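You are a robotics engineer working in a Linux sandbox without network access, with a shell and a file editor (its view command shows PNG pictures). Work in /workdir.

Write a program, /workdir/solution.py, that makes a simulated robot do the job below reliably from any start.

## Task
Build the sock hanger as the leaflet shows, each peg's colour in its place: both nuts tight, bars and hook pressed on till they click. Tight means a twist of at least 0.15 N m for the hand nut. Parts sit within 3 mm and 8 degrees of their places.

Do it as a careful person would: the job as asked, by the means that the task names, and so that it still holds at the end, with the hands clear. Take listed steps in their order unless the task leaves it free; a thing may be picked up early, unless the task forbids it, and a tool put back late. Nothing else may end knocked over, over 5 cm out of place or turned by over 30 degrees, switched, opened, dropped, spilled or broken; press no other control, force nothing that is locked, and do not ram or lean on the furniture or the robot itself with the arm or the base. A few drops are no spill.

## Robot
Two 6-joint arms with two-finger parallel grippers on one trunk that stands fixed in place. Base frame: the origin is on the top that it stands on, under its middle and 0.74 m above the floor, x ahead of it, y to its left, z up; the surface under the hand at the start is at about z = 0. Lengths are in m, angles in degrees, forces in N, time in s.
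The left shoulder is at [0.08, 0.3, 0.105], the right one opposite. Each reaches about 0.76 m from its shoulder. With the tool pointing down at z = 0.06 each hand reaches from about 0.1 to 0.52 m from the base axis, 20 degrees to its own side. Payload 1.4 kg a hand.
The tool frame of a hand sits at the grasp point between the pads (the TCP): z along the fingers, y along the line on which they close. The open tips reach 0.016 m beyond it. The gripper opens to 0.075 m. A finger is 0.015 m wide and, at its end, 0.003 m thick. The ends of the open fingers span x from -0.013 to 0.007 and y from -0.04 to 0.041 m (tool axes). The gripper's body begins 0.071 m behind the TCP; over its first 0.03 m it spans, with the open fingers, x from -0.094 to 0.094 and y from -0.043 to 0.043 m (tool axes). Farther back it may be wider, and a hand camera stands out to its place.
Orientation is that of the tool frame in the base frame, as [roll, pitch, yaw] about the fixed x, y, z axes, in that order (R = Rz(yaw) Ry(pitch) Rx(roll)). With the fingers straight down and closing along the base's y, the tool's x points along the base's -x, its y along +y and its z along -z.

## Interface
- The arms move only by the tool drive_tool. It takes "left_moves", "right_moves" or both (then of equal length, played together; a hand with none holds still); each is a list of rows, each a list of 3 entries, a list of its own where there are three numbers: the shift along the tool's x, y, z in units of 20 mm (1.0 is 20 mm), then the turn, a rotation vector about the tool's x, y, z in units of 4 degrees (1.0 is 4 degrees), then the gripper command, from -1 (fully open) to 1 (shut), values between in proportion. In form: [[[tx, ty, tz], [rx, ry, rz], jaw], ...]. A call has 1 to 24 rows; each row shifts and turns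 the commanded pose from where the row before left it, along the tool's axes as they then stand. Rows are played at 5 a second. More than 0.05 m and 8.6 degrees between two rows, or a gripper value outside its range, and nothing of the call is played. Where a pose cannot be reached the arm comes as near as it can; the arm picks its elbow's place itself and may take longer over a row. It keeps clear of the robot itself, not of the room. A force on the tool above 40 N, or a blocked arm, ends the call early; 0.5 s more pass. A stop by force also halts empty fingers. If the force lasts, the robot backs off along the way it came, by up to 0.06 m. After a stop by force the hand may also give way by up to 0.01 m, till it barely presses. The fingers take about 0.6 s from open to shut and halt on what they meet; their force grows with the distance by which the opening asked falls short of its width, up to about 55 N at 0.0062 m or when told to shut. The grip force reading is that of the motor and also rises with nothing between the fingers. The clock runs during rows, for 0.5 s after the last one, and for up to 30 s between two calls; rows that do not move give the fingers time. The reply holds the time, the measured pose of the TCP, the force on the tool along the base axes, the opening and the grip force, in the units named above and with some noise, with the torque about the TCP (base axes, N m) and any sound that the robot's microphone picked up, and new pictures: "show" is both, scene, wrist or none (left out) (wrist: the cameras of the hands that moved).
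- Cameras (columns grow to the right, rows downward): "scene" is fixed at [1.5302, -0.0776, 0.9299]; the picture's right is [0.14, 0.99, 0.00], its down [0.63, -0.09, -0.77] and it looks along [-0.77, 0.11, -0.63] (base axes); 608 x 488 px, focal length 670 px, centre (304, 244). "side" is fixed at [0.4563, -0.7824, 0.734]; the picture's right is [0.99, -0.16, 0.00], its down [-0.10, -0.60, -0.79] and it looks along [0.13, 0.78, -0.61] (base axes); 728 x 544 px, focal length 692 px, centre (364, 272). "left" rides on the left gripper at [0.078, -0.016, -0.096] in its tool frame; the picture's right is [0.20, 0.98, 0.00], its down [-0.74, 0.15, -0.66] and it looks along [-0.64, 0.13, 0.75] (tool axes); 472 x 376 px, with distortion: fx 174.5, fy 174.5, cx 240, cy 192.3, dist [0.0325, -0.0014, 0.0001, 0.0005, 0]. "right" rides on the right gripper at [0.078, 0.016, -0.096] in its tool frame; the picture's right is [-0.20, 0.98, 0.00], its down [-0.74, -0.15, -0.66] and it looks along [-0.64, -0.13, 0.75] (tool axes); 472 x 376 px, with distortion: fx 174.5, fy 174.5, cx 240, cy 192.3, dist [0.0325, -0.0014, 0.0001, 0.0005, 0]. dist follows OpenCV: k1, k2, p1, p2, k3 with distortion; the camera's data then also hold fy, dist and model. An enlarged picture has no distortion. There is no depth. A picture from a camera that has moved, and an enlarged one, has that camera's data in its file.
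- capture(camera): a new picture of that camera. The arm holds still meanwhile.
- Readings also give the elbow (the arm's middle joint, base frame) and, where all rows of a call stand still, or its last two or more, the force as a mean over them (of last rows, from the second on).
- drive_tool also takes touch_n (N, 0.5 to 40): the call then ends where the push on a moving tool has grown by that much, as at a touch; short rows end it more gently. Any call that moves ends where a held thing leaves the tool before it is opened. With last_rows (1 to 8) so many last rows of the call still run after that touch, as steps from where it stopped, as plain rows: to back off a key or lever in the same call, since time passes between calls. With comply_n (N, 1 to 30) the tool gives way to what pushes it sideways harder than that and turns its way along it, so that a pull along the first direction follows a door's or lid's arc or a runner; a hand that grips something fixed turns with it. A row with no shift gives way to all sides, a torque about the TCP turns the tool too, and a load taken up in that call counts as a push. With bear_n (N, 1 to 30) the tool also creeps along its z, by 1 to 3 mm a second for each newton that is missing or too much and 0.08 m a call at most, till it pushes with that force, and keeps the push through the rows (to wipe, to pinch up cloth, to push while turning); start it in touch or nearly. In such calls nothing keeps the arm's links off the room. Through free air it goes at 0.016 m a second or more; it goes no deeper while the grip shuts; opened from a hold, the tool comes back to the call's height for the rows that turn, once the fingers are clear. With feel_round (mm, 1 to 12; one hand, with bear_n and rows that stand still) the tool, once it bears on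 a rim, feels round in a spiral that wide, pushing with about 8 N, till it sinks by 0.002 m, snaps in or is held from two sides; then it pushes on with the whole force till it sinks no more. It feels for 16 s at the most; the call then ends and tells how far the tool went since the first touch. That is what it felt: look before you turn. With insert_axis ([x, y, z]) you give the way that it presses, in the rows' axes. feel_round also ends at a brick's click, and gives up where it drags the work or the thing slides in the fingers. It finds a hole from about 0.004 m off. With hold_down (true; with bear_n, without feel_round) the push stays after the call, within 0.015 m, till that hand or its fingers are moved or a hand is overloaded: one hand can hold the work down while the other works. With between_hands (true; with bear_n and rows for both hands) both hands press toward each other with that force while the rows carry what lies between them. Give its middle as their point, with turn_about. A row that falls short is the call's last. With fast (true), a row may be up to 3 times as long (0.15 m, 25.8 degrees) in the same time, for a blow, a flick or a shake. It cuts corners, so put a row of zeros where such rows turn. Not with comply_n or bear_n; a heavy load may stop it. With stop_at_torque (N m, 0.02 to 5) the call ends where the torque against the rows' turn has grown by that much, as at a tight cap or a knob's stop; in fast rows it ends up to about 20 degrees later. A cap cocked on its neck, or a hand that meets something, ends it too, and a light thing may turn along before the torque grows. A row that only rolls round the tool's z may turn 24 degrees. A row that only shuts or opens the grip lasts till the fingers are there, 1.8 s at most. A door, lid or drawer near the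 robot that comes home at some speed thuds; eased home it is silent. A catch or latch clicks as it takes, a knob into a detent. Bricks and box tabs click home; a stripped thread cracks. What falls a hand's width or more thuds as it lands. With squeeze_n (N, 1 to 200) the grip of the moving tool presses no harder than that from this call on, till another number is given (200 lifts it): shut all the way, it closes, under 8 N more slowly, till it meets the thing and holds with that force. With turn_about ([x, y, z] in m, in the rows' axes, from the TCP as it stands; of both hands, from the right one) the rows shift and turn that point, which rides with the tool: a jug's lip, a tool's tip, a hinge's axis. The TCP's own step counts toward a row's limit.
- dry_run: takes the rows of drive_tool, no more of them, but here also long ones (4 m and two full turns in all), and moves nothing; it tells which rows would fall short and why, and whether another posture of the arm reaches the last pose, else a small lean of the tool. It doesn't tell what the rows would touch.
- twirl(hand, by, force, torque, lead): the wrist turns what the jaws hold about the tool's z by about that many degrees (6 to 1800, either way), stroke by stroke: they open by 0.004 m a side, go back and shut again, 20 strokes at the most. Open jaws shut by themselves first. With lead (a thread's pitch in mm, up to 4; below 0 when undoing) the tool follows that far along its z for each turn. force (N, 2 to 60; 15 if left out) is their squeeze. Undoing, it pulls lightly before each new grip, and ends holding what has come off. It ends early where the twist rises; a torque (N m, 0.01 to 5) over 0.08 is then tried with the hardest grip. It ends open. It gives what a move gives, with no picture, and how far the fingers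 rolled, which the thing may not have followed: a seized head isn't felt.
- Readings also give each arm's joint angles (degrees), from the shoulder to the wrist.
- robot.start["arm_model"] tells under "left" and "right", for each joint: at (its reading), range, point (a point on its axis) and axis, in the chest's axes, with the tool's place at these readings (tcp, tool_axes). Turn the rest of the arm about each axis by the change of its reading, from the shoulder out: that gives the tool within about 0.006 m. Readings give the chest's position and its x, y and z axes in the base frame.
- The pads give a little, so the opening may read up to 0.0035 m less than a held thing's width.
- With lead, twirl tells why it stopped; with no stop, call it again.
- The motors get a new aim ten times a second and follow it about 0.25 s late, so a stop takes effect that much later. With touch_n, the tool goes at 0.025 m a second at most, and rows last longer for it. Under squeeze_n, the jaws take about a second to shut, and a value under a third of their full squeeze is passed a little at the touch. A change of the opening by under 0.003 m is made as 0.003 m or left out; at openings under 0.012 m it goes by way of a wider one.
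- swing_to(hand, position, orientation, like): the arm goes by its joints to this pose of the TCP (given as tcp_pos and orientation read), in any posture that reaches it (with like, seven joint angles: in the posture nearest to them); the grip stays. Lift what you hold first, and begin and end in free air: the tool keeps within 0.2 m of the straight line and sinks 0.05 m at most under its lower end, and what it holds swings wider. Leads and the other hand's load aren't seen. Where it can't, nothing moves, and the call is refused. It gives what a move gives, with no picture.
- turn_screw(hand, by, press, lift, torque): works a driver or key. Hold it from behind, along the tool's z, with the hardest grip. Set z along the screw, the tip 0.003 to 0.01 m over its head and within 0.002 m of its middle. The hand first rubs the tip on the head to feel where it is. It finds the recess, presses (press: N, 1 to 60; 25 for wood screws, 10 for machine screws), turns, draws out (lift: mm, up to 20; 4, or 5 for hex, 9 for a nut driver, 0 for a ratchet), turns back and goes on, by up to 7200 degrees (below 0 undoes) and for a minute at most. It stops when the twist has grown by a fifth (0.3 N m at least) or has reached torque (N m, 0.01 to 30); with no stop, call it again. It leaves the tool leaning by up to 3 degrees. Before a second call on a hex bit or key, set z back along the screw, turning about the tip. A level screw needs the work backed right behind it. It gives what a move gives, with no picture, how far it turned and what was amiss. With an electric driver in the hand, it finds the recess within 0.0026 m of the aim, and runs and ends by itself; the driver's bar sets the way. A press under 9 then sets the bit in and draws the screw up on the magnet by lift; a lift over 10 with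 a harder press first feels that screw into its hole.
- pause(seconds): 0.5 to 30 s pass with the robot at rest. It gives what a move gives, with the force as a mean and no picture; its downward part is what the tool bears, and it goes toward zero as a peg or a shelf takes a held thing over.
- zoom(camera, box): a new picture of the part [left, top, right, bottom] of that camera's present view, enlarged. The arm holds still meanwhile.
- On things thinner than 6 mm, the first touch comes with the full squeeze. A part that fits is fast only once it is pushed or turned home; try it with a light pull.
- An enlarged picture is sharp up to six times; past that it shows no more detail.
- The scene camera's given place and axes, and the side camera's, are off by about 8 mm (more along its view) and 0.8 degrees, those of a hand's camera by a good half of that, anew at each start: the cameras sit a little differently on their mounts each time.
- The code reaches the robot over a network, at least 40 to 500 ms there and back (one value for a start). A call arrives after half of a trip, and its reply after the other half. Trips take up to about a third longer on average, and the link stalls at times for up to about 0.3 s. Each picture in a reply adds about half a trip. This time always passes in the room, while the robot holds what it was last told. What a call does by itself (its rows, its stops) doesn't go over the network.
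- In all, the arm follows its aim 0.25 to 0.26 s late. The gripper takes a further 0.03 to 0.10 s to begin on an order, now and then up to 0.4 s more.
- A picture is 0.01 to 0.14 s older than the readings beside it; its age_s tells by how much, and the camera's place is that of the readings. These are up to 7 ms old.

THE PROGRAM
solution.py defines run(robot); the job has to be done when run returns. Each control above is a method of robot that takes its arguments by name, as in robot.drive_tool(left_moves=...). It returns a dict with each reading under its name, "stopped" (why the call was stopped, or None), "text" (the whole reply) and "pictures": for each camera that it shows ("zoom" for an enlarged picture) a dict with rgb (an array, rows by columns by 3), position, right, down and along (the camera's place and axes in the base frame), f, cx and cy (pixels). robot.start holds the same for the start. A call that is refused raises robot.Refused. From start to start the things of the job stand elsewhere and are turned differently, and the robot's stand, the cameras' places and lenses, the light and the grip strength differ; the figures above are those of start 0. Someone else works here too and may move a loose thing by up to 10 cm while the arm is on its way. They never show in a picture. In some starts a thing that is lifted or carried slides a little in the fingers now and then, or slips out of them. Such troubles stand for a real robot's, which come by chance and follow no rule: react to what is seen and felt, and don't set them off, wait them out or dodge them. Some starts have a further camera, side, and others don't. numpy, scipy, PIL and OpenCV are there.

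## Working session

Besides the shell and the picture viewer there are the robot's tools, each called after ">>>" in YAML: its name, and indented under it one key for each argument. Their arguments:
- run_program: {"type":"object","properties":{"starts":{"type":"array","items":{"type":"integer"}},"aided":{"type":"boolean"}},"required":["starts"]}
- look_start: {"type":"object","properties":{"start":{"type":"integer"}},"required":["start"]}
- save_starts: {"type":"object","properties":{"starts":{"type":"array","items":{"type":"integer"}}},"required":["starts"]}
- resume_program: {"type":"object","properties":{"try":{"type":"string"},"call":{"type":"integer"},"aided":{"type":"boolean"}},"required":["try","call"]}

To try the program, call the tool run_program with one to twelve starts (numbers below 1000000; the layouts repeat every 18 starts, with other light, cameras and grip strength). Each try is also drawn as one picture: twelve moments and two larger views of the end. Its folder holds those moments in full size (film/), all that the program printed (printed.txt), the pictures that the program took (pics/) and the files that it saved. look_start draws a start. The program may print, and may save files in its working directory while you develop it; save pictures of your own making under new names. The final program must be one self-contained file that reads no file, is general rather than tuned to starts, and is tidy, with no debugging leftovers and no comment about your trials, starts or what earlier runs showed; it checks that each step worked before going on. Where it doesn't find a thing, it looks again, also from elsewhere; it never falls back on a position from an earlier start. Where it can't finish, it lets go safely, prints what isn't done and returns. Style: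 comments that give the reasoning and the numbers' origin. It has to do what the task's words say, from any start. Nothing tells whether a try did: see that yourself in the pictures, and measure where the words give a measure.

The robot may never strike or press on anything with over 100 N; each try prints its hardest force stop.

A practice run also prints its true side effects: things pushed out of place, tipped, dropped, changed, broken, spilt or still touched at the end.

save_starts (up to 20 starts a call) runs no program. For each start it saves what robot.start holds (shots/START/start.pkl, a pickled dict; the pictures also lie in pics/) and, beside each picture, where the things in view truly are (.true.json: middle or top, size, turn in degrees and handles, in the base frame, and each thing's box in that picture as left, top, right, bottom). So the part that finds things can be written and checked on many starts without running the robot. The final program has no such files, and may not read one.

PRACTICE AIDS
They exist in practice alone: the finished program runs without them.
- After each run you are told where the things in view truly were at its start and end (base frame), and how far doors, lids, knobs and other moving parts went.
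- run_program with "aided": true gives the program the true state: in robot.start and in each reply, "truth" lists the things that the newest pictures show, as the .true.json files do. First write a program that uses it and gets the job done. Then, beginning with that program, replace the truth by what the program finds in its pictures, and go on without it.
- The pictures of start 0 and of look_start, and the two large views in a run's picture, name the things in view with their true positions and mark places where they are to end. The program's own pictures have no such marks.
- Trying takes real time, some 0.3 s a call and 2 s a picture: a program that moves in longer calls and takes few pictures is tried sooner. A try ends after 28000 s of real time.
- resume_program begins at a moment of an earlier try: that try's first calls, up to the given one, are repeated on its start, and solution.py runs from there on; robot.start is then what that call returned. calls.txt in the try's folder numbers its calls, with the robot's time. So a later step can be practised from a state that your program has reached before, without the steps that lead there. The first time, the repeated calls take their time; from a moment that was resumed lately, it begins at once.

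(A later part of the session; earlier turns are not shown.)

```bash
cd /workdir; cat src/80_handling.py
```

```text
# ---------------------------------------------------------------- taking and placing

def opening_for(width):
    return max(width + 14 * MM, 0.02)


class Hold:
    """A way to hold a part, in the part's frame: the tool's pose once the jaws are shut (T), while they are
    open (reach) and, unless it comes from above, before it goes in (hover); and the part's width there."""

    def __init__(self, T, width, cost=0.0, reach=None, hover=None):
        self.T, self.width, self.cost, self.hover = T, width, cost, hover
        self.reach, self.opening = T if reach is None else reach, opening_for(width)


def fingertip(point, heading, tilt):
    """The tool's pose that has the fingers' lowest corner at this point (mm)."""
    return pose(pointing(heading * DEG, tilt * DEG), point * MM) @ shift(-6 * MM, 0, -TIP * MM)


def grasp(point, heading, tilt):
    """Steep fingers cover more of a part when their corner lies back a little, flat ones when it lies ahead."""
    return fingertip(point + rot_z(heading * DEG)[:, 0] * 0.2 * (tilt - 45), heading, tilt)


def places(x, y, z, turns=(0, 180)):
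    return [pose(rot_z(turn * DEG), np.array([x, y, z]) * MM) for turn in turns]


def holds(point, width, headings, cost=0.0, askew=(0,), tilts=range(11, 72, 3)):
    """Holds at a point of a part. Coming a little askew adds to the reach; the jaws then turn the part."""
    return [Hold(grasp(point, h, t), width * MM, cost + 0.03 * abs(t - 35) + 0.15 * abs(a), grasp(point, h + a, t))
            for h in headings for a in askew for t in tilts]


def leaflet_holds():
    """Holds on the board's top edge, with the fingers slanting along it. The hand's camera then hangs only
    3 mm behind the board, so the hand comes rolled away from it and straightens as it goes down.
    Where the arm is too short for a wide approach, a narrower one will do."""
    out = []
    for tilt, x, (roll, height) in itertools.product(range(38, 76, 3), range(-40, 71, 10), ((25, 55), (15, 40))):
        T = pose(pointing(0, tilt * DEG), np.array([x, -BOARD / 2, LEAFLET_SLOPE - 12]) * MM)
        hover = shift(z=height * MM) @ T @ pose(rot_y(-10 * DEG) @ rot_z(-roll * DEG))
        cost = 0.02 * abs(x) + 0.02 * abs(tilt - 56) + 0.2 * max(0, x - 40)  # held far off its middle, it may swing
        out.append(Hold(LEAFLET_BOARD @ T, BOARD * MM, cost + 2 * (roll < 25), hover=LEAFLET_BOARD @ hover))
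        out[-1].opening = 0.045
    return out


def bar_holds():
    """Beside the hub, so that the fingers stay clear of the spine, or by an eye where the arm is too short
    for that. With flat fingers on an eye, the hand's camera looks along the bar and can't see the hub."""
    out = []
    for side, (y, width, askew) in itertools.product((-1, 1), ((26, 12.9, 6), (37, 12.9, 6), (48, 12.9, 6), (85, 19.7, 18))):
        for tilts, cost in ((range(11, 51, 3), y / 60), (range(53, 72, 3), y / 60 + 1.5 * (y > BAR_EYE))):
            out += holds(np.array([0, side * y, 2]), width, [-side * 90], cost, range(-askew, askew + 1, 3), tilts)
    return out


def peg_holds():
    """The flatter the fingers, the more a pull on them bends the wrist. That can wedge a peg in its slot
    if it tips the peg across its width, where it has least play."""
    point, askew = np.array([0, 0, 2]), (0, -5, 5)
    narrow = holds(point, 13.7, (-90, 90), askew=askew)
    for hold in narrow:
        hold.cost += 0.6 * max(0.0, 121 - lean_of(hold.T) / DEG)
    return narrow + holds(point, 23.6, (0, 180), askew=askew, tilts=range(11, 81, 3))


def round_holds(floor, width, headings=range(0, 360, 10)):
    return holds(np.array([0, 0, floor]), width, headings)


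HOLDS = {'bar': bar_holds(), 'post': round_holds(22, 15), 'nut': round_holds(8, 22), 'leaflet': leaflet_holds(),
         'hook': round_holds(4, 22, [h + turn for h in (0, 180) for turn in range(-30, 31, 10)]),
         **dict.fromkeys(COLOURS, peg_holds())}
PRESS_HOLDS = {'bar': [Hold(grasp(np.array([0, 0, 5]), heading, tilt), 17 * MM, 0.12 * abs(tilt))
                       for heading in (-90, 90) for tilt in range(-12, 66, 3)], 'hook': HOLDS['hook']}

# Where a fallen part can be pinched: a point (mm), the line along which the jaws close, and the width there.
ALL_ROUND = turns(2, np.arange(0, 180, 10) * DEG)[:, :, 0]
PINCHES = {'nut': [((0, 0, 15), line, 22) for line in ALL_ROUND] + [((0, 0, 11), UP, NUT_HEIGHT)],
           'post': [((0, 0, 30), line, 15) for line in ALL_ROUND],
           'hook': [((0, 0, 12), line, 22) for line in ALL_ROUND],
           'bar': [((0, y, 7), line, width) for y in (-85, -48, -26, 26, 48, 85)
                   for line, width in (((1, 0, 0), 19.7 if abs(y) > BAR_EYE else 12.9), (UP, BEAM))],
           **dict.fromkeys(COLOURS, [((0, 0, z), line, width) for z, thick, wide in ((10, 13.7, 23.6), (-13, 10.3, 17.3), (-42, 10.3, 13))
                                     for line, width in (((1, 0, 0), thick), ((0, 1, 0), wide))])}


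def fallen_holds(part, askew=(0,), tilts=range(-42, 67, 3)):
    """Holds from above on a part that lies anyhow, with the fingertips 2 mm off the ground."""
    up, out = part.world()[2, :3], []
    for (point, line, width), side in itertools.product(PINCHES[part.name], (-1, 1)):
        point, line = np.array(point) * MM, side * np.array(line)
        top, slant = unit(up - (up @ line) * line), abs(up @ line)
        tips = cube((0, 0, TIP * MM), (6 * MM, opening_for(width * MM) / 2, 0))
        for tilt in tilts if slant < 0.4 else ():
            T = pose(np.c_[np.cross(line, top), line, top] @ pointing(0, tilt * DEG), point) @ shift(z=(6 - TIP) * MM)
            T[:3, 3] += top * max(0.0, part.shape.lowest(up) + 2 * MM - (apply(T, tips) @ up).min())
            out += [Hold(T, width * MM, 6 * slant + 0.02 * abs(tilt - 15) + 0.15 * abs(turn) + 30 * np.linalg.norm(point - part.shape.middle),
                         pose(rot_exp(top * turn * DEG), point) @ shift(*-point) @ T) for turn in askew]
    return out


NUT_OPENING = 0.034
APPROACH = 15 * MM
PROUD = {'bar': 7, 'nut': 10, 'hook': 9}  # mm; how far above its place a part may sit before it is driven home
FAIR_COST = dict.fromkeys(COLOURS, 12)  # a dearer way is compared with ways that change the grip


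class Push:
    """An arm that pushes what it grips straight down, at a point, and turns it back if it sits askew."""

    SINKING = 8 * MM  # the foam tray mostly gives way by this much at about 3 N, and then is firm

    def __init__(self, arm, point, askew):
        self.arm, self.start, self.point = arm, shift(*point), apply(inv(arm.hand.T), point)
        self.tool, self.force, self.snapped = pose(rot_z(-askew)) @ inv(self.start) @ arm.hand.T, 0.0, False
        self.most = arm.strength(arm.q, self.point)

    def sunk(self):
        return self.start[2, 3] - apply(self.arm.hand.T, self.point)[2]

    def to(self, force, rock=(0, 0, 0)):
        arm = self.arm
        sinking = np.clip(self.sunk(), 0, 2 * self.SINKING) if self.force > 3 < force else min(force / 4, 1) * self.SINKING
        self.force = min(force, self.most)
        arm.bear(self.force * UP, self.point)
        reply = arm.nudge(shift(z=-sinking) @ self.start @ pose(rot_exp(rock)) @ self.tool, free=False)
        self.snapped |= 'snap' in reply.get('heard', '')
        say('  push', arm.side, round(self.force, 1), (apply(arm.hand.T, self.point) - self.start[:3, 3]) @ KIT[:3, :3] * 1e3, rot_log((arm.hand.T @ inv(self.tool))[:3, :3]) @ KIT[:3, :3] / DEG, arm.force, (arm.aim - arm.q) / DEG if arm.aim is not None else None)
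        if reply['stopped']:
            self.most = max(15, 0.93 * self.force)

    def home(self, fast):
        """The least twist on a push fit makes it bind, so the hand rocks round as the force grows."""
        for step in range(28):
            if not self.snapped and not fast:
                self.to(min(7 + 3 * step, 11 + step), rot_z(2.4 * step)[:, 0] * 2 * DEG)
        while self.force > 4:
            self.to(max(4, self.force - 8))


class Station:
    """A pose of a part on a base frame, where it can be taken or left. It goes in straight down,
    first meets the base `entry` above that pose, and is let go `drop` above it."""

    def __init__(self, base, goal, entry=0.0, drop=0.0, cost=0.0, part=None):
        self.base, self.goal, self.entry, self.drop, self.cost, self.part = base, goal, entry, drop, cost, part
        self.rise = entry - drop + APPROACH

    def world(self):
        return self.base.world() @ shift(z=self.drop) @ self.goal


def slid(load, shift_mm, turn_deg):
    """Covariance of a load's pose in the hand: it can slide and turn along the pads, but hardly across them."""
    rot = load.T[:3, :3].T
    rates = np.block([[rot, rot @ np.cross(np.eye(3), load.T[:3, 3]).T], [np.zeros((3, 3)), rot]])
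    return rates @ spread((shift_mm, 0.5, shift_mm), (1, turn_deg, 1)) @ rates.T


def upright(part):
    return lean_of(part.world()) < 35 * DEG


def station_of(part):
    """A peg hangs deep in its slot, and whatever is up on the spine may sit on a stud."""
    deep = PEG_LENGTH - 7 if part.name in COLOURS and upright(part) else 15 * (part.world()[2, 3] > 0.08 or part.name == 'leaflet')
    return Station(part.parent, part.T, deep * MM, part=part)


class Handling(Finder):
    def __init__(self, robot):
        super().__init__(robot)
        self.ends, self.fast = {}, set()  # where each part belongs, and which ones have been driven home
        self.leaflet_home = None  # where the leaflet belongs, while it is away

    # --- planning

    def strain(self, arm, tools):
        """A cost for working at the first of some poses and passing the others, in batches. It grows near
        a joint's stop, and as the elbow straightens: under some 27 degrees the arm scatters and quivers."""
        joints = arm.joints(tools)
        margins = np.maximum(arm.kin.margin(joints), 1e-9)
        margin = np.minimum(margins[..., 0], margins.min(-1) + 4 * DEG)
        cost = (6 * DEG / margin) ** 2 + (38 * DEG / crook(joints).min(-1)) ** 4
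        possible = margins > 1e-9
        for point in arm.extremes:
            possible &= tools[..., 2, :3] @ point + tools[..., 2, 3] > 0
        return np.where(possible.all(-1), cost, np.inf)

    def room_for(self, part, T):
        """The gap between a part, if it were at T, and the other loose things."""
        return min(thing.shape.gap(apply(inv(thing.world()) @ T, SKINS[part.name])).min()
                   for thing in self.things if thing not in (part, self.tray))

    def full_strain(self, arm, station, hold, moved=()):
        """The same for one hold at one station, with a cost for coming near things."""
        T = station.world()
        tool = T @ (hold.reach if station.part else hold.T)
        tools = np.array([tool, arm.hover(tool) if hold.hover is None else T @ hold.hover, shift(z=station.rise) @ tool])
        cost = self.strain(arm, tools)
        if cost == math.inf or (station.part and station.part.shape.gap(apply(hold.T, arm.skin(hold.width + 4 * MM))).min() < MM):
            return math.inf
        if station.part and not np.allclose(hold.reach, hold.T) and self.room_for(station.part, tool @ inv(hold.T)) < 8 * MM:
            return math.inf  # as the jaws turn the part, it would sweep a neighbour away
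        ignore = ([station.part] if station.part else list(moved)) + self.other(arm).bodies()
        gaps = self.gaps(arm, arm.joints(tools), hold.opening, ignore, reach=0.015).min(0)
        if gaps.min() <= 0 or self.gaps(arm, arm.joints(tools[:1]), hold.width, ignore, reach=MM).min() <= 0:
            return math.inf
        # The hand's body and camera, far from the TCP, stray more than the fingers do.
        return cost + max(4 * MM / gaps.min(), 7 * MM / gaps[:len(arm.palm_skin)].min()) ** 2

    def plan(self, parts, ends, holds, relays=(), arms=None):
        """The cheapest way to bring one of the parts to one of the ends, with up to two changes of grip at
        the relays. Returns its cost and its first leg: arm, start, hold and end. Gaps take long to work out,
        so this is done only along the way that looks best so far."""
        stations = [station_of(part) for part in parts] + ends + list(relays)
        kinds = np.repeat([0, 1, 2], [len(parts), len(ends), len(relays)])
        grips = list(itertools.product(arms or self.arms, holds))
        Ts = np.array([station.world() for station in stations])[:, None]
        tools = np.where(kinds[:, None, None, None], Ts @ [hold.T for hold in holds], Ts @ [hold.reach for hold in holds])
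        cost = np.hstack([self.strain(arm, tools[:, :, None]) + 0.1 for arm in arms or self.arms]).astype(np.float32)
        # A peg that is held by its legs goes into nothing.
        cost[np.ix_([s.entry > 0 and not s.part for s in stations], [hold.T[2, 3] < 0 for _, hold in grips])] = np.inf
        of_station, of_grip = (np.array(costs, np.float32) for costs in ([s.cost for s in stations], [h.cost for _, h in grips]))
        sure = set()
        while len(sure) < 4000:
            to_go, legs = np.where(kinds == 1, of_station, np.inf), []
            for _ in range(3 if len(relays) else 1):
                leaving = cost + to_go[:, None]
                taking = cost + (leaving.min(0) + of_grip)
                legs.append((taking.min(1), taking.argmin(1), leaving.argmin(0)))
                to_go = np.where(kinds == 2, legs[-1][0] + of_station, np.inf)
            total, last, at = min((leg[0][i], count, i) for count, leg in enumerate(legs) for i in range(len(parts)))
            if total == math.inf:
                break
            way = []
            for _, grip, end in legs[last::-1]:
                way += [(at, grip[at]), (end[grip[at]], grip[at])]
                at = way[-1][0]
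            if sure.issuperset(way):
                arm, hold = grips[way[0][1]]
                say('plan', parts[0].name, round(total, 1), len(sure), [(grips[g][0].side, (pose_step(self.tray.T, stations[i].world())[:3] * 1e3).round().tolist(), tilt(inv(KIT) @ stations[i].world() @ grips[g][1].T)[:2], round(crook(grips[g][0].joints(shift(z=stations[i].rise) @ stations[i].world() @ (grips[g][1].reach if stations[i].part else grips[g][1].T))) / DEG)) for i, g in way])
                return total, arm, stations[way[0][0]], hold, stations[way[1][0]]
            for i, grip in set(way) - sure:
                cost[i, grip] = self.full_strain(grips[grip][0], stations[i], grips[grip][1], parts * (len(parts) == 1))
            sure.update(way)
        return (math.inf,)

    def spots(self, name, rot, cost=2.5, lift=0.0):
        """Places, free and open from above, for a part with these axes, turned every way: on the mat and,
        a little dearer, on the bare table where the leaflet stood."""
        rest, ways = pose(rot, (lift - SHAPES[name].lowest(rot[2])) * UP), range(0, 360, 30)
        Ts = np.array([T @ rest for x in range(-340, 341, 40) for y in range(-100, 101, 40) for T in places(x, y, MAT_TOP, ways)])
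        outline = (SKINS[name] @ Ts[:, :3, :3].transpose(0, 2, 1) + Ts[:, None, :3, 3]) * (1, 1, 0)
< truncated lines 261-367 >
... self.detach(arm, start.base)
                raise Trouble(f'the {part.name} sticks in its slot')
        arm.slide(shift(z=start.rise) @ T if start.entry else arm.raised(T, start.rise))
        if stages:
            arm.set_jaws(0, 200)

    # --- placing

    def watch(self, arm, base, point, doubt=1.0, cameras=1, pressed=False):
        """Finds the load in the hand, and the hand against what is to take it."""
        part, holders = arm.load, base.chain()[:-2]
        base.cov = spread(0.2, (0.1, 0.1, 0.25))
        self.spine.cov = spine_doubt(part) + pressed * spread((0, 0, 1.4), (1, 0.25, 0))
        self.tray.cov = spread((0.2, 0.2, 1.4), 0.05)
        for part.cov, attempts in ((spread(doubt, doubt), 1), (slid(part, 5, 9) + spread(1, 1), 2 if pressed else 4)):
            fit = self.look(arm, cube(point, 0.045), [part] + (holders or [self.tray] * pressed), part, cameras, pressed, attempts)
            if fit.agrees() and fit.shows(part, 0.6):
                return fit
            fit.undo()
        raise Trouble(f'the {part.name} is not seen in the hand')

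    def eased(self, arm, T):
        """The tool's pose that has the load at T. A peg's tip has so much play that the peg may lean
        about it, if that eases the arm."""
        if arm.load.name not in COLOURS:
            return self.carrying(arm, T)
        tip, axis = shift(z=-PEG_LENGTH * MM), arm.load.T[1, :3]
        leans = np.array([0, -1, 1, -2, 2, -3, 3, -4, 4, -5, 5, -6, 6])
        tools = np.array([self.carrying(arm, T @ tip @ pose(rot_exp(axis * lean * DEG)) @ inv(tip)) for lean in leans])
        return tools[np.argmin(self.strain(arm, tools[:, None]) + (leans / (1.5 + abs(axis[0]))) ** 2)]

    def enter(self, arm, end):
        """Lowers the load a little way into its place. Each move scatters by about as much as the
        parts have play, so it may take some tries. The arm is so soft that a miss does no harm,
        and a look shows by how much it missed."""
        part, base, aside, mark = arm.load, end.base, np.zeros(2), np.zeros(2)
        tip = -PEG_LENGTH * MM * UP * (part.name in COLOURS)
        mouth = apply(base.world() @ end.goal, 0.5 * end.entry * UP)
        shallow = end.entry - end.drop < 0.01
        deep = 6 * MM if shallow else 3.5 * MM  # a part that is let go less far in can tip off

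        def over(height):
            """The load keeps the lean that it needs at 7 mm and above."""
            T = self.eased(arm, base.world() @ shift(*aside + mark, end.entry + max(height, 7 * MM)) @ end.goal)
            return shift(*base.world()[:3, 2] * min(height - 7 * MM, 0)) @ T

        def stands():
            return apply(inv(base.world()) @ part.world(), tip) - apply(end.goal, tip) - end.entry * UP

        def peck(cameras):
            """Where the load is seen to get. The joints trail by about as much as it is to go in, so the aim is
            lowered till the hand has come down, and again if the load is seen to stick near the mouth."""
            for depth in (7, 10, 12, 15) if shallow else (7, 11, 15):
                arm.nudge(over(-depth * MM), free=False)
                if stands()[2] < -3.5 * MM or depth == 15:
                    say('  read', stands() * 1e3)
                    fit = self.watch(arm, base, mouth, cameras=cameras, pressed=True)
                    seen = stands()
                    say('  peck', depth, 'seen', seen * 1e3, pose_step(base.world() @ end.goal, part.world())[3:] / DEG, 'base', pose_step(fit.priors[-1], fit.free[-1].T) * MMD)
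                    fit.undo()
                    if not -deep < seen[2] < -0.7 * MM:
                        break
            return seen

        self.travel(arm, over(APPROACH))
        self.keep(self.watch(arm, base, mouth, 2.5))
        if end.entry == 0:
            return arm.slide(over(-MM), 0.3, free=False)
        for attempt in range(18):
            # A view can be off by 2 mm, so later tries use all cameras, and their mark spirals outward.
            cameras, mark = 1 + (attempt > 0), 0.65 * MM * math.sqrt(max(attempt - 2, 0)) * rot_z(2.4 * attempt)[:2, 0]
            arm.nudge(over(7 * MM))
            if attempt % 4 == 1 or attempt == 0 or part.name in COLOURS:
                self.keep(self.watch(arm, base, mouth, cameras=cameras))
            say('  over', stands() * 1e3, 'aside', aside * 1e3, 'roll', round(rot_log(self.spine.T[:3, :3])[0] / DEG, 1), 'crook', round(crook(arm.q) / DEG))
            seen = peck(cameras)
            if seen[2] < 0.5 * MM - deep:
                break
            aside -= np.clip(seen[:2] - mark, -3 * MM, 3 * MM) * max(0.6 - 0.1 * attempt, 0.3)
        else:
            raise Trouble(f'the {part.name} did not go in')
        if not shallow:
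            T = self.carrying(arm, end.world())
            arm.slide(T if arm.kin.margin(arm.joints(T)) > 0 else self.eased(arm, end.world()), 0.3, free=False)
        say('  down', pose_step(base.world() @ end.goal, part.world()) * MMD, arm.force)

    def leave(self, arm, end):
        part = arm.load
        self.enter(arm, end)
        self.detach(arm, end.base)
        part.T = end.goal.copy()
        self.back_off(arm, opening_for(arm.held + 2 * MM))
        self.check(arm, part)

    def back_off(self, arm, opening):
        """Opens and rises; drawing back too, unless the hand's camera would then catch on something."""
        arm.bear()
        arm.set_jaws(max(opening, arm.width))
        ways = [arm.hover(arm.hand.T, back * MM) for back in (8, 3, -2, -7)]
        gaps = [self.gaps(arm, arm.line(arm.hand.T, T)[1:], arm.width, reach=6 * MM).min() for T in ways]
        with contextlib.suppress(Trouble):
            arm.slide(ways[np.argmax(np.array(gaps) - 0.3 * MM * np.arange(len(ways)))])

    def check(self, arm, part):
        """Looks whether a part that was just let go sits about where it is thought to."""
        loose = [self.spine] if self.spine in part.chain() else []
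        part.cov = spread((1, 1, 4), 1.5) if loose else standing(1.5, 2) if lean_of(part.T) < DEG else spread(2, 4)
        self.spine.cov = spine_doubt(part)
        fit = self.look(arm, cube(apply(part.world(), part.shape.middle), 0.06), [part] + loose, part)
        say(part.name, pose_step(fit.priors[-1 - len(loose)], part.T) * MMD, 'spine', pose_step(shift(z=.088), self.spine.T) * MMD)
        if not self.keep(fit, part):
            raise Trouble(f'the {part.name} is not where it was left')

    def sits(self, part, end):
        """Whether a part is at an end: nuts and push fits stay up on their mates till they are driven home."""
        miss = pose_step(end.base.world() @ end.goal, part.world())
        if part.name == 'nut':
            miss[3:] = lean_of(inv(end.base.world()) @ part.world()), 0, 0
        slack = 3 * MM if end.entry else 8 * MM
        return np.hypot(*miss[:2]) < slack and -4 * MM < miss[2] < PROUD.get(part.name, 3) * MM and np.linalg.norm(miss[3:]) < 8 * DEG

    # --- mishaps

    def lower(self, arm):
        """Lowers whatever the hand still holds till it touches, so that it can be let go."""
        if arm.load is not None:
            T = arm.load.world()
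            with contextlib.suppress(Trouble):
                arm.slide(shift(z=-T[2, 3] - arm.load.shape.lowest(T[2, :3])) @ arm.hand.T, 0.3, free=False, touch_n=6)
        if arm.load is not None:
            self.detach(arm, ROOM)

    def unload(self, arm, start=None):
        """Draws the load clear of things and leaves it where it can be taken anew, if need be just as it
        hangs or as it lay at the start. Returns whether it was then seen there."""
        part = arm.load
        back = [Station(start.base, start.goal)] if start and start.entry == 0 else []
        try:
            for _ in range(5):
                if self.gaps(arm, arm.joints()[None], arm.width, load=part).min() < 6 * MM:
                    arm.slide(arm.raised(arm.hand.T, 0.015), 0.3)
            self.leave(arm, self.easiest(arm, [station for station in back if lean_of(station.goal) < DEG] + self.relays(part.name)))
            return True
        except Trouble as trouble:
            print(trouble)
            say('TROUBLE2', trouble)
        with contextlib.suppress(Trouble):
            if arm.load is not None:
                rots = [(inv(self.tray.T) @ thing.world())[:3, :3] for thing in [part] + back]
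                spot = self.easiest(arm, back + [spot for rot in rots for spot in self.spots(part.name, rot)])
                self.travel(arm, self.carrying(arm, shift(z=APPROACH) @ spot.world()))
        self.lower(arm)
        self.back_off(arm, opening_for(arm.held + 0.01))
        return False

    def relocate(self, part):
        """Finds a part anew; it may be in its place, or part of the way in."""
        seats = [(end.base, shift(z=height * MM) @ end.goal) for end in self.ends[part] for height in range(PROUD.get(part.name, 1))]
        self.refind(part, seats + [(part.parent, part.T)])

    def bring(self, parts, ends):
        """Brings one of the parts to one of the ends, whatever goes wrong on the way, and returns it."""
        begun = []
        for _ in range(24):
            for part, end in itertools.product(parts, ends):
                if self.sits(part, end):
                    part.T, part.parent, self.ends[part] = inv(end.base.world()) @ part.world(), end.base, ends
                    return part
            way = self.way(begun, ends) or self.way([part for part in parts if part not in begun], ends)
            if not way:
                raise Trouble(f'neither arm can take the {parts[0].name} to its place')
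            arm, start, hold, end = way
            part = start.part
            begun, self.ends[part] = [part], ends
            try:
                self.rest(self.other(arm))
                self.take(arm, start, hold)
                self.leave(arm, end)
                if hold not in HOLDS[part.name] or (end in ends and not self.sits(part, end)):
                    self.relocate(part)  # it may have toppled either way
            except Trouble as trouble:
                print(trouble)
                say('TROUBLE', trouble)
                hold.cost += 2  # so that the same mishap isn't met again and again
                if arm.load is None:
                    self.back_off(arm, hold.opening)
                    self.relocate(part)
                elif not self.unload(arm, start):
                    self.relocate(part)
        raise Trouble(f'the {parts[0].name} did not get to its place')

    def restore(self, part):
        """Makes sure that a part which was brought to its place is still there."""
        self.relocate(part)
        self.bring([part], self.ends[part])

    # --- pressing

    def press_hold(self, arm, part, urge):
        """A hold in which the arm is at ease and, the more so the greater the urge, strong."""
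        def merit(hold):
            strain = self.full_strain(arm, Station(part.parent, part.T, -APPROACH, part=part), hold)
            if strain == math.inf:
                return -strain
            return urge * arm.strength(arm.joints(part.world() @ hold.T), inv(hold.T)[:3, 3]) - strain - hold.cost

        best, hold = best_of([(merit(hold), hold) for hold in PRESS_HOLDS[part.name]])
        if best == -math.inf:
            raise Trouble(f'the {arm.side} arm can\'t get at the {part.name} to press it')
        say('press', arm.side, part.name, tilt(hold.T)[:2], round(best, 1), arm.strength(arm.joints(part.world() @ hold.T), inv(hold.T)[:3, 3]), round(crook(arm.joints(part.world() @ hold.T)) / DEG))
        return hold

    def press(self, team, urge):
        """Each arm of a team pushes its part home till it snaps; meanwhile the other one bears down
        a little as a counterweight."""
        pushes, holds = {}, {arm: self.press_hold(arm, part, urge) for arm, part in team.items()}
        for arm in self.arms:
            if arm not in team:
                self.rest(arm)
        try:
            for arm, part in team.items():
                self.grip(arm, part, holds[arm])
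                pushes[part] = Push(arm, apply(part.world(), 0.005 * UP), wrap(yaw_of(part.T), math.pi))
            for force in (1.5, 4):
                for push in pushes.values():
                    push.to(force)
            for part, push in pushes.items():
                push.home(part in self.fast)
            for force in (1.5, 0):
                for push in pushes.values():
                    push.to(force)
        finally:
            self.fast |= {part for part, push in pushes.items() if push.snapped}
            for arm in team:
                arm.bear()
                arm.set_jaws(holds[arm].opening)
            for arm in team:
                self.back_off(arm, holds[arm].opening)

    # --- turning

    def stroke(self, arm, nut, stud):
        """The longest clockwise stroke round a nut, as tool poses about the foot of its stud.
        The wrist can't stand upright this far out, so the slanting hand has to swing round the stud."""
        headings = math.degrees(math.atan2(*(stud - arm.kin.base)[1::-1])) + np.arange(90, -91, -3)
        best = []
        for tilt in range(45, 66, 4):
            tools = np.array([grasp(np.array([0, 0, PLATE + 11]), heading, tilt) for heading in headings])
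            joints = arm.joints(shift(*stud) @ tools)
            free = (arm.kin.margin(joints) > 5 * DEG) & (crook(joints) > 42 * DEG)  # a straighter arm scatters in height
            if free.any():
                free[free] = self.gaps(arm, joints[free], NUT_OPENING, [nut] + self.other(arm).bodies(), reach=0.012).min(1) > 4 * MM
            for run in np.split(np.arange(len(tools)), np.nonzero(np.diff(free))[0] + 1):
                if free[run[0]] and len(run) > len(best) + 1:
                    best = tools[run]
        return best

    def turn(self, arm, tools, squeeze, pace, **options):
        """One stroke: grips, turns, opens and swings back. Returns how far it turned, and whether the twist stopped it."""
        arm.settle(tools[0], 2 * MM, 4)
        arm.set_jaws(0, squeeze)
        if abs(arm.width - 0.0205) > 2.5 * MM:
            arm.set_jaws(NUT_OPENING)
            raise Trouble('the jaws did not close on the nut')
        start = arm.hand.T
        arm.bear(1.2 * UP)  # else the scatter in height could lift the light hanger off its cradle
        reply = arm.follow(arm.joints(tools @ inv(tools[0]) @ start), pace, free=False, **options)
        turned = -yaw_of(arm.hand.T @ inv(start))
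        say('  turn', squeeze, round(turned / DEG), arm.width, arm.torque, reply['stopped'], [k for k in reply if k.startswith('stop')])
        arm.bear()
        arm.set_jaws(NUT_OPENING)
        arm.follow(arm.joints(tools[:max(2, round(turned / (3 * DEG)) + 1)][::-1]), 1.25)
        return turned, 'the torque grew' in str(reply['stopped'])
```

```bash
cd /workdir; sed -n 258,372p src/80_handling.py
```

```text
        rest, ways = pose(rot, (lift - SHAPES[name].lowest(rot[2])) * UP), range(0, 360, 30)
        Ts = np.array([T @ rest for x in range(-340, 341, 40) for y in range(-100, 101, 40) for T in places(x, y, MAT_TOP, ways)])
        outline = (SKINS[name] @ Ts[:, :3, :3].transpose(0, 2, 1) + Ts[:, None, :3, 3]) * (1, 1, 0)
        points = np.hstack([outline + 0.028 * UP, outline + 0.08 * UP])
        gap = np.min([thing.shape.gap(apply(inv(thing.world()) @ self.tray.T, points)).min(1)
                      for thing in self.things if thing.parent not in (arm.hand for arm in self.arms)], 0)
        out = [Station(self.tray, T, cost=cost) for T in Ts[(gap > 0.015) & np.all(np.abs(outline[..., :2]) < (0.365, 0.122), (1, 2))]]
        if self.leaflet_home is not None:
            out += [Station(self.tray, inv(self.tray.T) @ self.leaflet_home @ T @ rest, cost=cost + 3)
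                    for x in range(-150, 151, 60) for y in (-70, -130) for T in places(x, y, 0, ways)]
        return out

    def relays(self, name):
        """Free places where a part can be left upright for another grip: a rack's slot, or anywhere on the mat."""
        if name not in COLOURS:
            return self.spots(name, np.eye(3))
        taken = [thing.T[:3, 3] for thing in self.things if thing.parent is self.tray and upright(thing)]
        return [Station(self.tray, seat @ turn, PEG_LENGTH * MM, 4 * MM, 6) for seat in SEATS[name] for turn in places(0, 0, 0)
                if np.linalg.norm(taken - seat[:3, 3], axis=1).min() > 0.02]

    def righting(self, part, ends):
        """A way to stand a fallen part up, perhaps after laying it where that is easier. Failing that, it is
        let go so far turned up that it topples onto its next face; or it is first fetched into the open."""
        T, holds = inv(self.tray.T) @ part.world(), fallen_holds(part)
        if not holds:
            return (math.inf,)
        lean = lean_of(T)
        axis = unit(np.cross(T[:3, 2 if 10 * DEG < lean < 150 * DEG else 0], UP))  # a bar is to roll about its length
        ends = ends + self.relays(part.name)
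        for angle, lift, cost in ((70, 13, 30), (60, 6, 40)):  # the more it is turned, the lower the hand's body hangs
            ends += self.spots(part.name, rot_exp(axis * min(angle * DEG, lean)) @ T[:3, :3], cost, lift * MM)
        lying = T[:3, :3] if abs(lean - 90 * DEG) < 12 * DEG else rot_exp(axis * (lean - 90 * DEG)) @ T[:3, :3]
        way = self.plan([part], ends, holds, self.spots(part.name, lying, 6, 2 * MM))
        if way[0] > 80:
            holds = fallen_holds(part, range(-36, 37, 12), range(-42, 67, 6))
            way = min(way, self.plan([part], self.spots(part.name, T[:3, :3], 70, 2 * MM)[::-7], holds), key=lambda way: way[0])
        return way

    def way(self, parts, ends):
        """The next leg for one of the parts (arm, start, hold and end), or nothing if there is none."""
        standing, way = [part for part in parts if upright(part)], (math.inf,)
        if standing:
            name = standing[0].name
            way = self.plan(standing, ends, HOLDS[name])
            if way[0] > FAIR_COST.get(name, 8):
                way = self.plan(standing, ends, HOLDS[name], self.relays(name))
        for part in parts:
            if len(way) == 1 and not (part in standing and station_of(part).entry):
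                way = self.righting(part, ends)
        return way[1:]

    def easiest(self, arm, stations):
        """The station at which the load, as it now is in the hand, can be left with least strain."""
        hold = Hold(inv(arm.load.T), arm.width)
        rough = self.strain(arm, np.reshape([station.world() @ hold.T for station in stations], (-1, 1, 4, 4)))
        rough = np.argsort(rough + [station.cost for station in stations])[:100]
        merit, station = best_of([(-math.inf, None)] + [(-self.full_strain(arm, stations[i], hold) - stations[i].cost, stations[i]) for i in rough])
        if station is None:
            raise Trouble(f'there is no place to leave the {arm.load.name}')
        return station

    # --- taking

    def attach(self, arm, part, hold):
        """The pads centre the part and square it up; along their faces it stays as it lay."""
        miss = pose_step(part.world() @ hold.reach, arm.hand.T) * (1, 0, 1, 0, 1, 0)
        part.T, part.parent, arm.load, arm.held = inv(step_pose(hold.T, miss)), arm.hand, part, arm.width

    def detach(self, arm, parent):
        part, arm.load = arm.load, None
        part.T, part.parent = inv(parent.world()) @ part.world(), parent
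        arm.bear()

    def carrying(self, arm, T):
        """The tool's pose that has the load at T."""
        return T @ inv(arm.load.T)

    def grip(self, arm, part, hold, hard=True):
        self.travel(arm, arm.hover(part.world() @ hold.reach), hold.opening)
        region = cube((part.world() @ hold.T)[:3, 3], 0.06)
        if part.parent is self.tray:
            free, part.cov = [part], spread((2, 2, 0.5), (0.3, 0.3, 1.5)) if lean_of(part.T) < 0.5 * DEG else spread(2, 3)
        else:  # a bar that is not yet pressed home can turn by some 3 degrees on its tenon
            free, part.cov, self.spine.cov = [part, self.spine], spread((0.3, 0.3, 0.8), (1, 1, 2)), spine_doubt()
        if not self.keep(self.look(arm, region, free, part), part):
            raise Trouble(f'the {part.name} is not where it was')
        T = part.world() @ hold.reach
        arm.slide(arm.raised(T, 5 * MM))
        self.keep(self.look(arm, region, attempts=2))
        arm.settle(T)
        say('  grip', (arm.hand.T - T)[:3, 3] @ KIT[:3, :3] * 1e3)
        arm.set_jaws(0, 7)  # slowly at first, or a long part that the jaws turn is flung round
        if hard:
            arm.set_jaws(0, 200)
        if not -4.2 * MM < arm.width - hold.width < 3 * MM:  # the pads give by up to 3.5 mm
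            raise Trouble(f'the jaws did not close on the {part.name}')

    def take(self, arm, start, hold):
        """A peg can wedge in its slot and take the tray along. So it is drawn out in a grip so light that it
        can turn between the pads, and by stages; if the hand stays behind, it is let down again."""
        part, stages = start.part, (0.018, 0.036) if start.entry > 0.03 else ()
        self.grip(arm, part, hold, hard=not stages)
        self.attach(arm, part, hold)
        T = arm.hand.T
        for height in stages:
            arm.slide(shift(z=height) @ T)
            say('  lift', height, (arm.hand.T - T)[:3, 3] @ KIT[:3, :3] * 1e3, pose_step(T, arm.hand.T)[3:] / DEG, arm.force)
            if np.linalg.norm(pose_step(T, arm.hand.T)[3:]) > 4 * DEG:
                arm.slide(T, 0.3, free=False)
                self.detach(arm, start.base)
                raise Trouble(f'the {part.name} sticks in its slot')
        arm.slide(shift(z=start.rise) @ T if start.entry else arm.raised(T, start.rise))
        if stages:
            arm.set_jaws(0, 200)
```

```bash
cd /workdir; cat src/85_job.py
```

```text
# ---------------------------------------------------------------- the job

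def stations(base, goals, entry=0, drops=(0,)):
    """Ends for a part. Letting it go higher up (mm), to slide down the rest, is a last resort."""
    return [Station(base, goal, entry * MM, drop * MM, drop / 7) for goal in goals for drop in drops]


ANY_TURN = range(0, 360, 20)


class Job(Handling):
    # --- the leaflet

    def fit_leaflet(self, cameras, doubt):
        self.leaflet.cov = doubt
        region = cube(apply(self.leaflet.world(), self.leaflet.shape.middle), (0.23, 0.23, 0.16))
        fit = self.fit([(camera, region) for camera in cameras], [self.leaflet], self.things, 2)
        say('leaflet', pose_step(KIT, self.leaflet.world()) * MMD)
        return fit

    def see_leaflet(self, arm, doubt):
        """The hand's camera is so near the board that its view may not fit; then the fixed ones have to do."""
        return any(self.keep(self.fit_leaflet(cameras, doubt), self.leaflet, 0.55)
                   for cameras in (self.fixed + [arm.camera], self.fixed))

    def check_leaflet_held(self, arm):
        """The board is too thin for the jaws' reading to tell, and it may slide in them. The views can't
        tell that from an error of the arm, so the arm isn't calibrated by them."""
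        for doubt in (slid(self.leaflet, 6, 5) + spread(3, 1), spread(20, 8)):
            fit = self.fit_leaflet(self.fixed, doubt)
            T = self.leaflet.world()
            fit.undo()
            if fit.agrees() and fit.shows(self.leaflet, 0.55) and T[2, 3] > 0.008:
                self.leaflet.T = inv(arm.hand.T) @ T
                return
        raise Trouble('the leaflet is not seen in the hand')

    def carry_leaflet(self, arm, hold, goal):
        leaflet, start = self.leaflet, self.leaflet.T
        arm.slide(start @ hold.reach)
        arm.settle(start @ hold.reach, tries=2)
        arm.set_jaws(0, 200)
        self.attach(arm, leaflet, hold)
        arm.bear(-2.75 * UP, apply(leaflet.T, (0, -0.085, 0.08)))  # its weight, at its centre of mass
        arm.slide(self.carrying(arm, shift(z=0.03) @ start), 0.3, free=False)
        self.check_leaflet_held(arm)
        self.travel(arm, shift(z=0.06) @ goal @ hold.T, pace=0.6, room=0.025, lean=18 * DEG)
        self.check_leaflet_held(arm)
        arm.slide(self.carrying(arm, shift(z=0.02) @ goal), 0.3)
        arm.slide(self.carrying(arm, shift(z=-0.006) @ goal), 0.2, free=False)
        arm.bear()
        arm.nudge(arm.hand.T, free=False)  # so that the hand doesn't sink on as it opens
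        self.detach(arm, ROOM)
        leaflet.T = goal.copy()

    def shift_leaflet(self, arm, hold, goal):
        """Whatever happens, the hand leaves along the board, as any other way would push it off its place."""
        self.travel(arm, self.leaflet.T @ hold.hover, hold.opening)
        if not self.see_leaflet(arm, standing(5, 1)):
            raise Trouble('the leaflet is not where it was')
        if self.leaflet_home is None:
            self.leaflet_home = self.leaflet.T
        try:
            self.carry_leaflet(arm, hold, goal)
        finally:
            self.lower(arm)
            arm.set_jaws(hold.opening)
            arm.slide(arm.hand.T @ inv(hold.T) @ hold.hover)
        if not self.see_leaflet(arm, standing(6, 2)):
            raise Trouble('the leaflet is not where it was left')

    def refind_leaflet(self):
        last, steps = self.leaflet.world(), self.random.standard_normal((60, 3)) * np.linspace(0, 1, 60)[:, None]
        guesses = poses(turns(2, yaw_of(last) + 15 * DEG * steps[:, 2]), (last[:3, 3] + 0.06 * steps) * (1, 1, 0))
        self.things.remove(self.leaflet)
        if self.find_leaflet(self.fixed, 0.55, guesses):
            return True
        self.things.append(self.leaflet)
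        return False

    def parking(self):
        """Places on the table's corner beside the left arm, with the leaflet's centre of mass 5 cm inside the edges."""
        return [pose(rot_z(turn * DEG), apply(self.arms[0].base(), (x, y, 0)) * (1, 1, 0)) @ shift(y=0.085)
                for turn, x, y in ((11, 0.152, 0.568), (15, 0.15, 0.575))]

    def move_leaflet(self, goals):
        arm = self.arms[0]
        ends, relays = ([Station(ROOM, T, 0.045, cost=2 * rank) for rank, T in enumerate(Ts)] for Ts in (goals, self.parking()))
        self.rest(self.other(arm))
        for attempt in range(6):
            way = self.plan([self.leaflet], ends, HOLDS['leaflet'], arms=[arm])
            if len(way) == 1:
                way = self.plan([self.leaflet], ends, HOLDS['leaflet'], relays, [arm])
            if len(way) == 1:
                break
            *_, hold, end = way
            try:
                self.shift_leaflet(arm, hold, end.goal)
            except Trouble as trouble:
                print(trouble)
                say('TROUBLE', trouble)
                hold.cost += 2
                if not self.refind_leaflet():
                    continue
            miss = pose_step(end.goal, self.leaflet.T)
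            if end in ends and np.linalg.norm(miss[:2]) < 0.02 and abs(miss[5]) < 6 * DEG:
                return
        raise Trouble('the leaflet could not be moved')

    # --- the steps

    def read_leaflet(self):
        cameras = self.fixed
        for attempt in range(3):
            if attempt:
                cameras = self.look_across()
                self.see_leaflet(self.arms[0], standing(10, 3))
            self.colours = next(filter(None, map(self.read_colours, cameras)), None)
            if self.colours:
                return
        raise Trouble('the leaflet can\'t be read')

    def park_leaflet(self):
        """The leaflet stands between the right arm and the tray, so it waits beside the left arm."""
        self.move_leaflet(self.parking())

    def return_leaflet(self):
        """If it stood very askew, at the end of the arm's reach, it is set back a little straighter."""
        straighter = pose(rot_z(-0.5 * yaw_of(inv(self.tray.T) @ self.leaflet_home)))
        self.move_leaflet([self.leaflet_home, self.leaflet_home @ shift(y=-0.09) @ straighter @ shift(y=0.09)])
        self.leaflet_home = None

    def set_out_nuts(self):
        """Once the bars are on, an arm gets at a nut only in the gap between the inner bars, on its own side."""
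        nuts = self.named('nut', self.tray)
        for x, y in ((20, 100), (0, -100)):
            nut = min(nuts, key=lambda nut: np.hypot(*(nut.T[:2, 3] / MM - (x, y))))
            nuts.remove(nut)
            if np.hypot(*(nut.T[:2, 3] / MM - (x, y))) > 15:
                self.bring([nut], stations(self.tray, places(x, y, MAT_TOP, ANY_TURN)))

    def put_bars(self):
        clues = []
        for x in (-0.02, 0.2):
            clues += self.hand_clues(self.arms[1:], apply(self.tray.T, (x, 0, 0.05)), 0.13, clues)
        self.bars = [self.bring(self.named('bar', self.tray), stations(self.spine, places(x, 0, 0), TENON_HEIGHT, [3]))
                     for x in (-TENONS[1], -TENONS[0], TENONS[0], TENONS[1])]

    def press_home(self, team):
        for attempt in range(4):
            try:
                self.press(team, 0.5 * (1 + attempt))
                self.refit_tray()
                for arm, part in team.items():
                    part.T[2, 3] = self.ends[part][0].goal[2, 3] if part in self.fast else part.T[2, 3]
                    part.T[:3, :3] = rot_z(round(yaw_of(part.T) / math.pi) * math.pi)
                    self.check(arm, part)
            except Trouble as trouble:
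                print(trouble)
                say('TROUBLE', trouble)
                for part in set(team.values()) - self.fast:
                    self.restore(part)
            if self.fast.issuperset(team.values()):
                return
        raise Trouble('no click was heard')

    def press_bars(self):
        """The spine would tip in its cradle if an outer bar were pressed alone."""
        left, right = self.arms
        for team in ({right: self.bars[3], left: self.bars[0]}, {right: self.bars[2]}, {right: self.bars[1]}):
            self.press_home(team)

    def put_post(self):
        self.bring(self.named('post', self.tray), stations(self.spine, places(0, 0, 0), STUD_HEIGHT, [1]))

    def tighten(self, nut):
        """Runs a nut down in a light grip, counting the turns, and then twists it in a hard one till the
        wrist feels twice the twist that is asked for. The pads hold about 0.01 N m for each newton."""
        def stud():
            return shift(*apply(self.spine.world(), (math.copysign(STUD * MM, nut.T[0, 3]), 0, 0)))

        stroke, arm = max(((self.stroke(arm, nut, stud()[:3, 3]), arm) for arm in self.arms), key=lambda pair: len(pair[0]))
        if len(stroke) < 8:
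            raise Trouble('neither arm can turn the nut')
        to_go, stops, squeeze = (nut.T[2, 3] / MM - PLATE - 0.3) * 2 * math.pi, '', 40  # the pitch is 1 mm
        self.rest(self.other(arm))
        self.travel(arm, arm.hover(stud() @ stroke[0]), NUT_OPENING)
        try:
            for count in range(int(10 * 360 / (3 * len(stroke)))):
                if count % 5 == 0 or stops:
                    nut.cov, self.spine.cov = spread((0.3, 0.3, 1), 0.3), spine_doubt()
                    self.keep(self.look(arm, cube(nut.world()[:3, 3], 0.06), [nut, self.spine]))
                    say('nut', nut.T[:3, 3] * 1e3, round(to_go / DEG))
                if to_go > 0:
                    turned, _ = self.turn(arm, stud() @ stroke, 15, 1.25)
                else:
                    turned, stopped = self.turn(arm, stud() @ stroke, squeeze, 0.8, stop_at_torque=0.3)
                    stops += 'x' if stopped else '-'
                    squeeze += 5 * (to_go < -200 * DEG and not stopped)
                    if stops.endswith('xx') or stops.count('x') == 3:
                        return self.fast.add(nut)
                to_go -= turned
                nut.T[2, 3] = max(PLATE * MM, nut.T[2, 3] - turned / (2 * math.pi) * MM)
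        finally:
            self.back_off(arm, NUT_OPENING)
            self.refit_tray()

    def put_nut(self, side):
        ends = stations(self.spine, places(side * STUD, 0, PLATE, ANY_TURN), STUD_HEIGHT - PLATE, [10])
        nut = self.bring(self.named('nut', self.tray), ends)
        for attempt in range(3):
            try:
                self.tighten(nut)
            except Trouble as trouble:
                print(trouble)
                say('TROUBLE', trouble)
                self.restore(nut)
            if nut in self.fast:
                return
        raise Trouble('the nut did not get tight')

    def put_pegs(self, group):
        for x, y in EYES[group]:
            base, goals = self.spine, places(x, 0, 0)
            if y:
                base = min(self.bars, key=lambda bar: abs(bar.T[0, 3] - x * MM))
                goals = places(0, y * np.sign(base.T[0, 0]), BEAM)
            self.bring(self.named(self.colours[group], self.tray), stations(base, goals, PEG_LENGTH, (4, 11, 18, 25)))

    def put_hook(self):
        ends = stations(self.spine, places(0, 0, COLUMN_TOP, [0]), POST_TOP - COLUMN_TOP, [5])
        self.press_home({self.arms[0]: self.bring(self.named('hook', self.tray), ends)})

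    def clear_hands(self):
        for arm in self.arms:
            self.rest(arm)

    def look_over(self):
        """With the hands clear, makes sure that each part is still in its place."""
        self.clear_hands()
        region = apply(self.spine.world(), cube((0, 0, 0.02), (0.19, 0.1, 0.08)))
        self.spine.cov = spread(0.7, (2.5, 0.2, 0.2))
        self.keep(self.fit([(camera, region) for camera in self.fixed], [self.spine], self.kit()))
        for part in self.strays([part for part in self.ends if self.spine in part.chain()], region):
            self.restore(part)
        self.clear_hands()

    def give_up(self):
        """Leaves things as tidy as they can be left."""
        for arm in self.arms:
            with contextlib.suppress(Trouble):
                if arm.load is not None:
                    self.unload(arm)
        with contextlib.suppress(Trouble):
            if self.leaflet_home is not None:
                self.return_leaflet()
        with contextlib.suppress(Trouble):
            self.clear_hands()

    def steps(self):
        """The leaflet goes back before the hook goes on, as the hook would stand in its way."""
        return [('finding the things', self.survey),
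                ('reading the leaflet', self.read_leaflet),
                ('moving the leaflet aside', self.park_leaflet),
                ('setting out the nuts', self.set_out_nuts),
                ('setting the bars on the spine', self.put_bars),
                ('pressing the bars home', self.press_bars),
                ('setting the post on the studs', self.put_post),
                ('the first nut', lambda: self.put_nut(1)),
                ('the second nut', lambda: self.put_nut(-1)),
                ('the outer bars\' pegs', lambda: self.put_pegs(0)),
                ('the inner bars\' pegs', lambda: self.put_pegs(1)),
                ('the spine\'s pegs', lambda: self.put_pegs(2)),
                ('looking the hanger over', self.look_over),
                ('putting the leaflet back', self.return_leaflet),
                ('the hook', self.put_hook),
                ('the last look', self.look_over)]


def run(robot):
    job = Job(robot)
    steps = job.steps()
    try:
        while steps:
            steps[0][1]()
            steps.pop(0)
        print('The hanger is built.')
    except Exception as trouble:  # whatever it is, the hands are not to be left holding something
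        print(f'Stopped, as {trouble}. Not done:', ', '.join(what for what, _ in steps))
        job.give_up()
```

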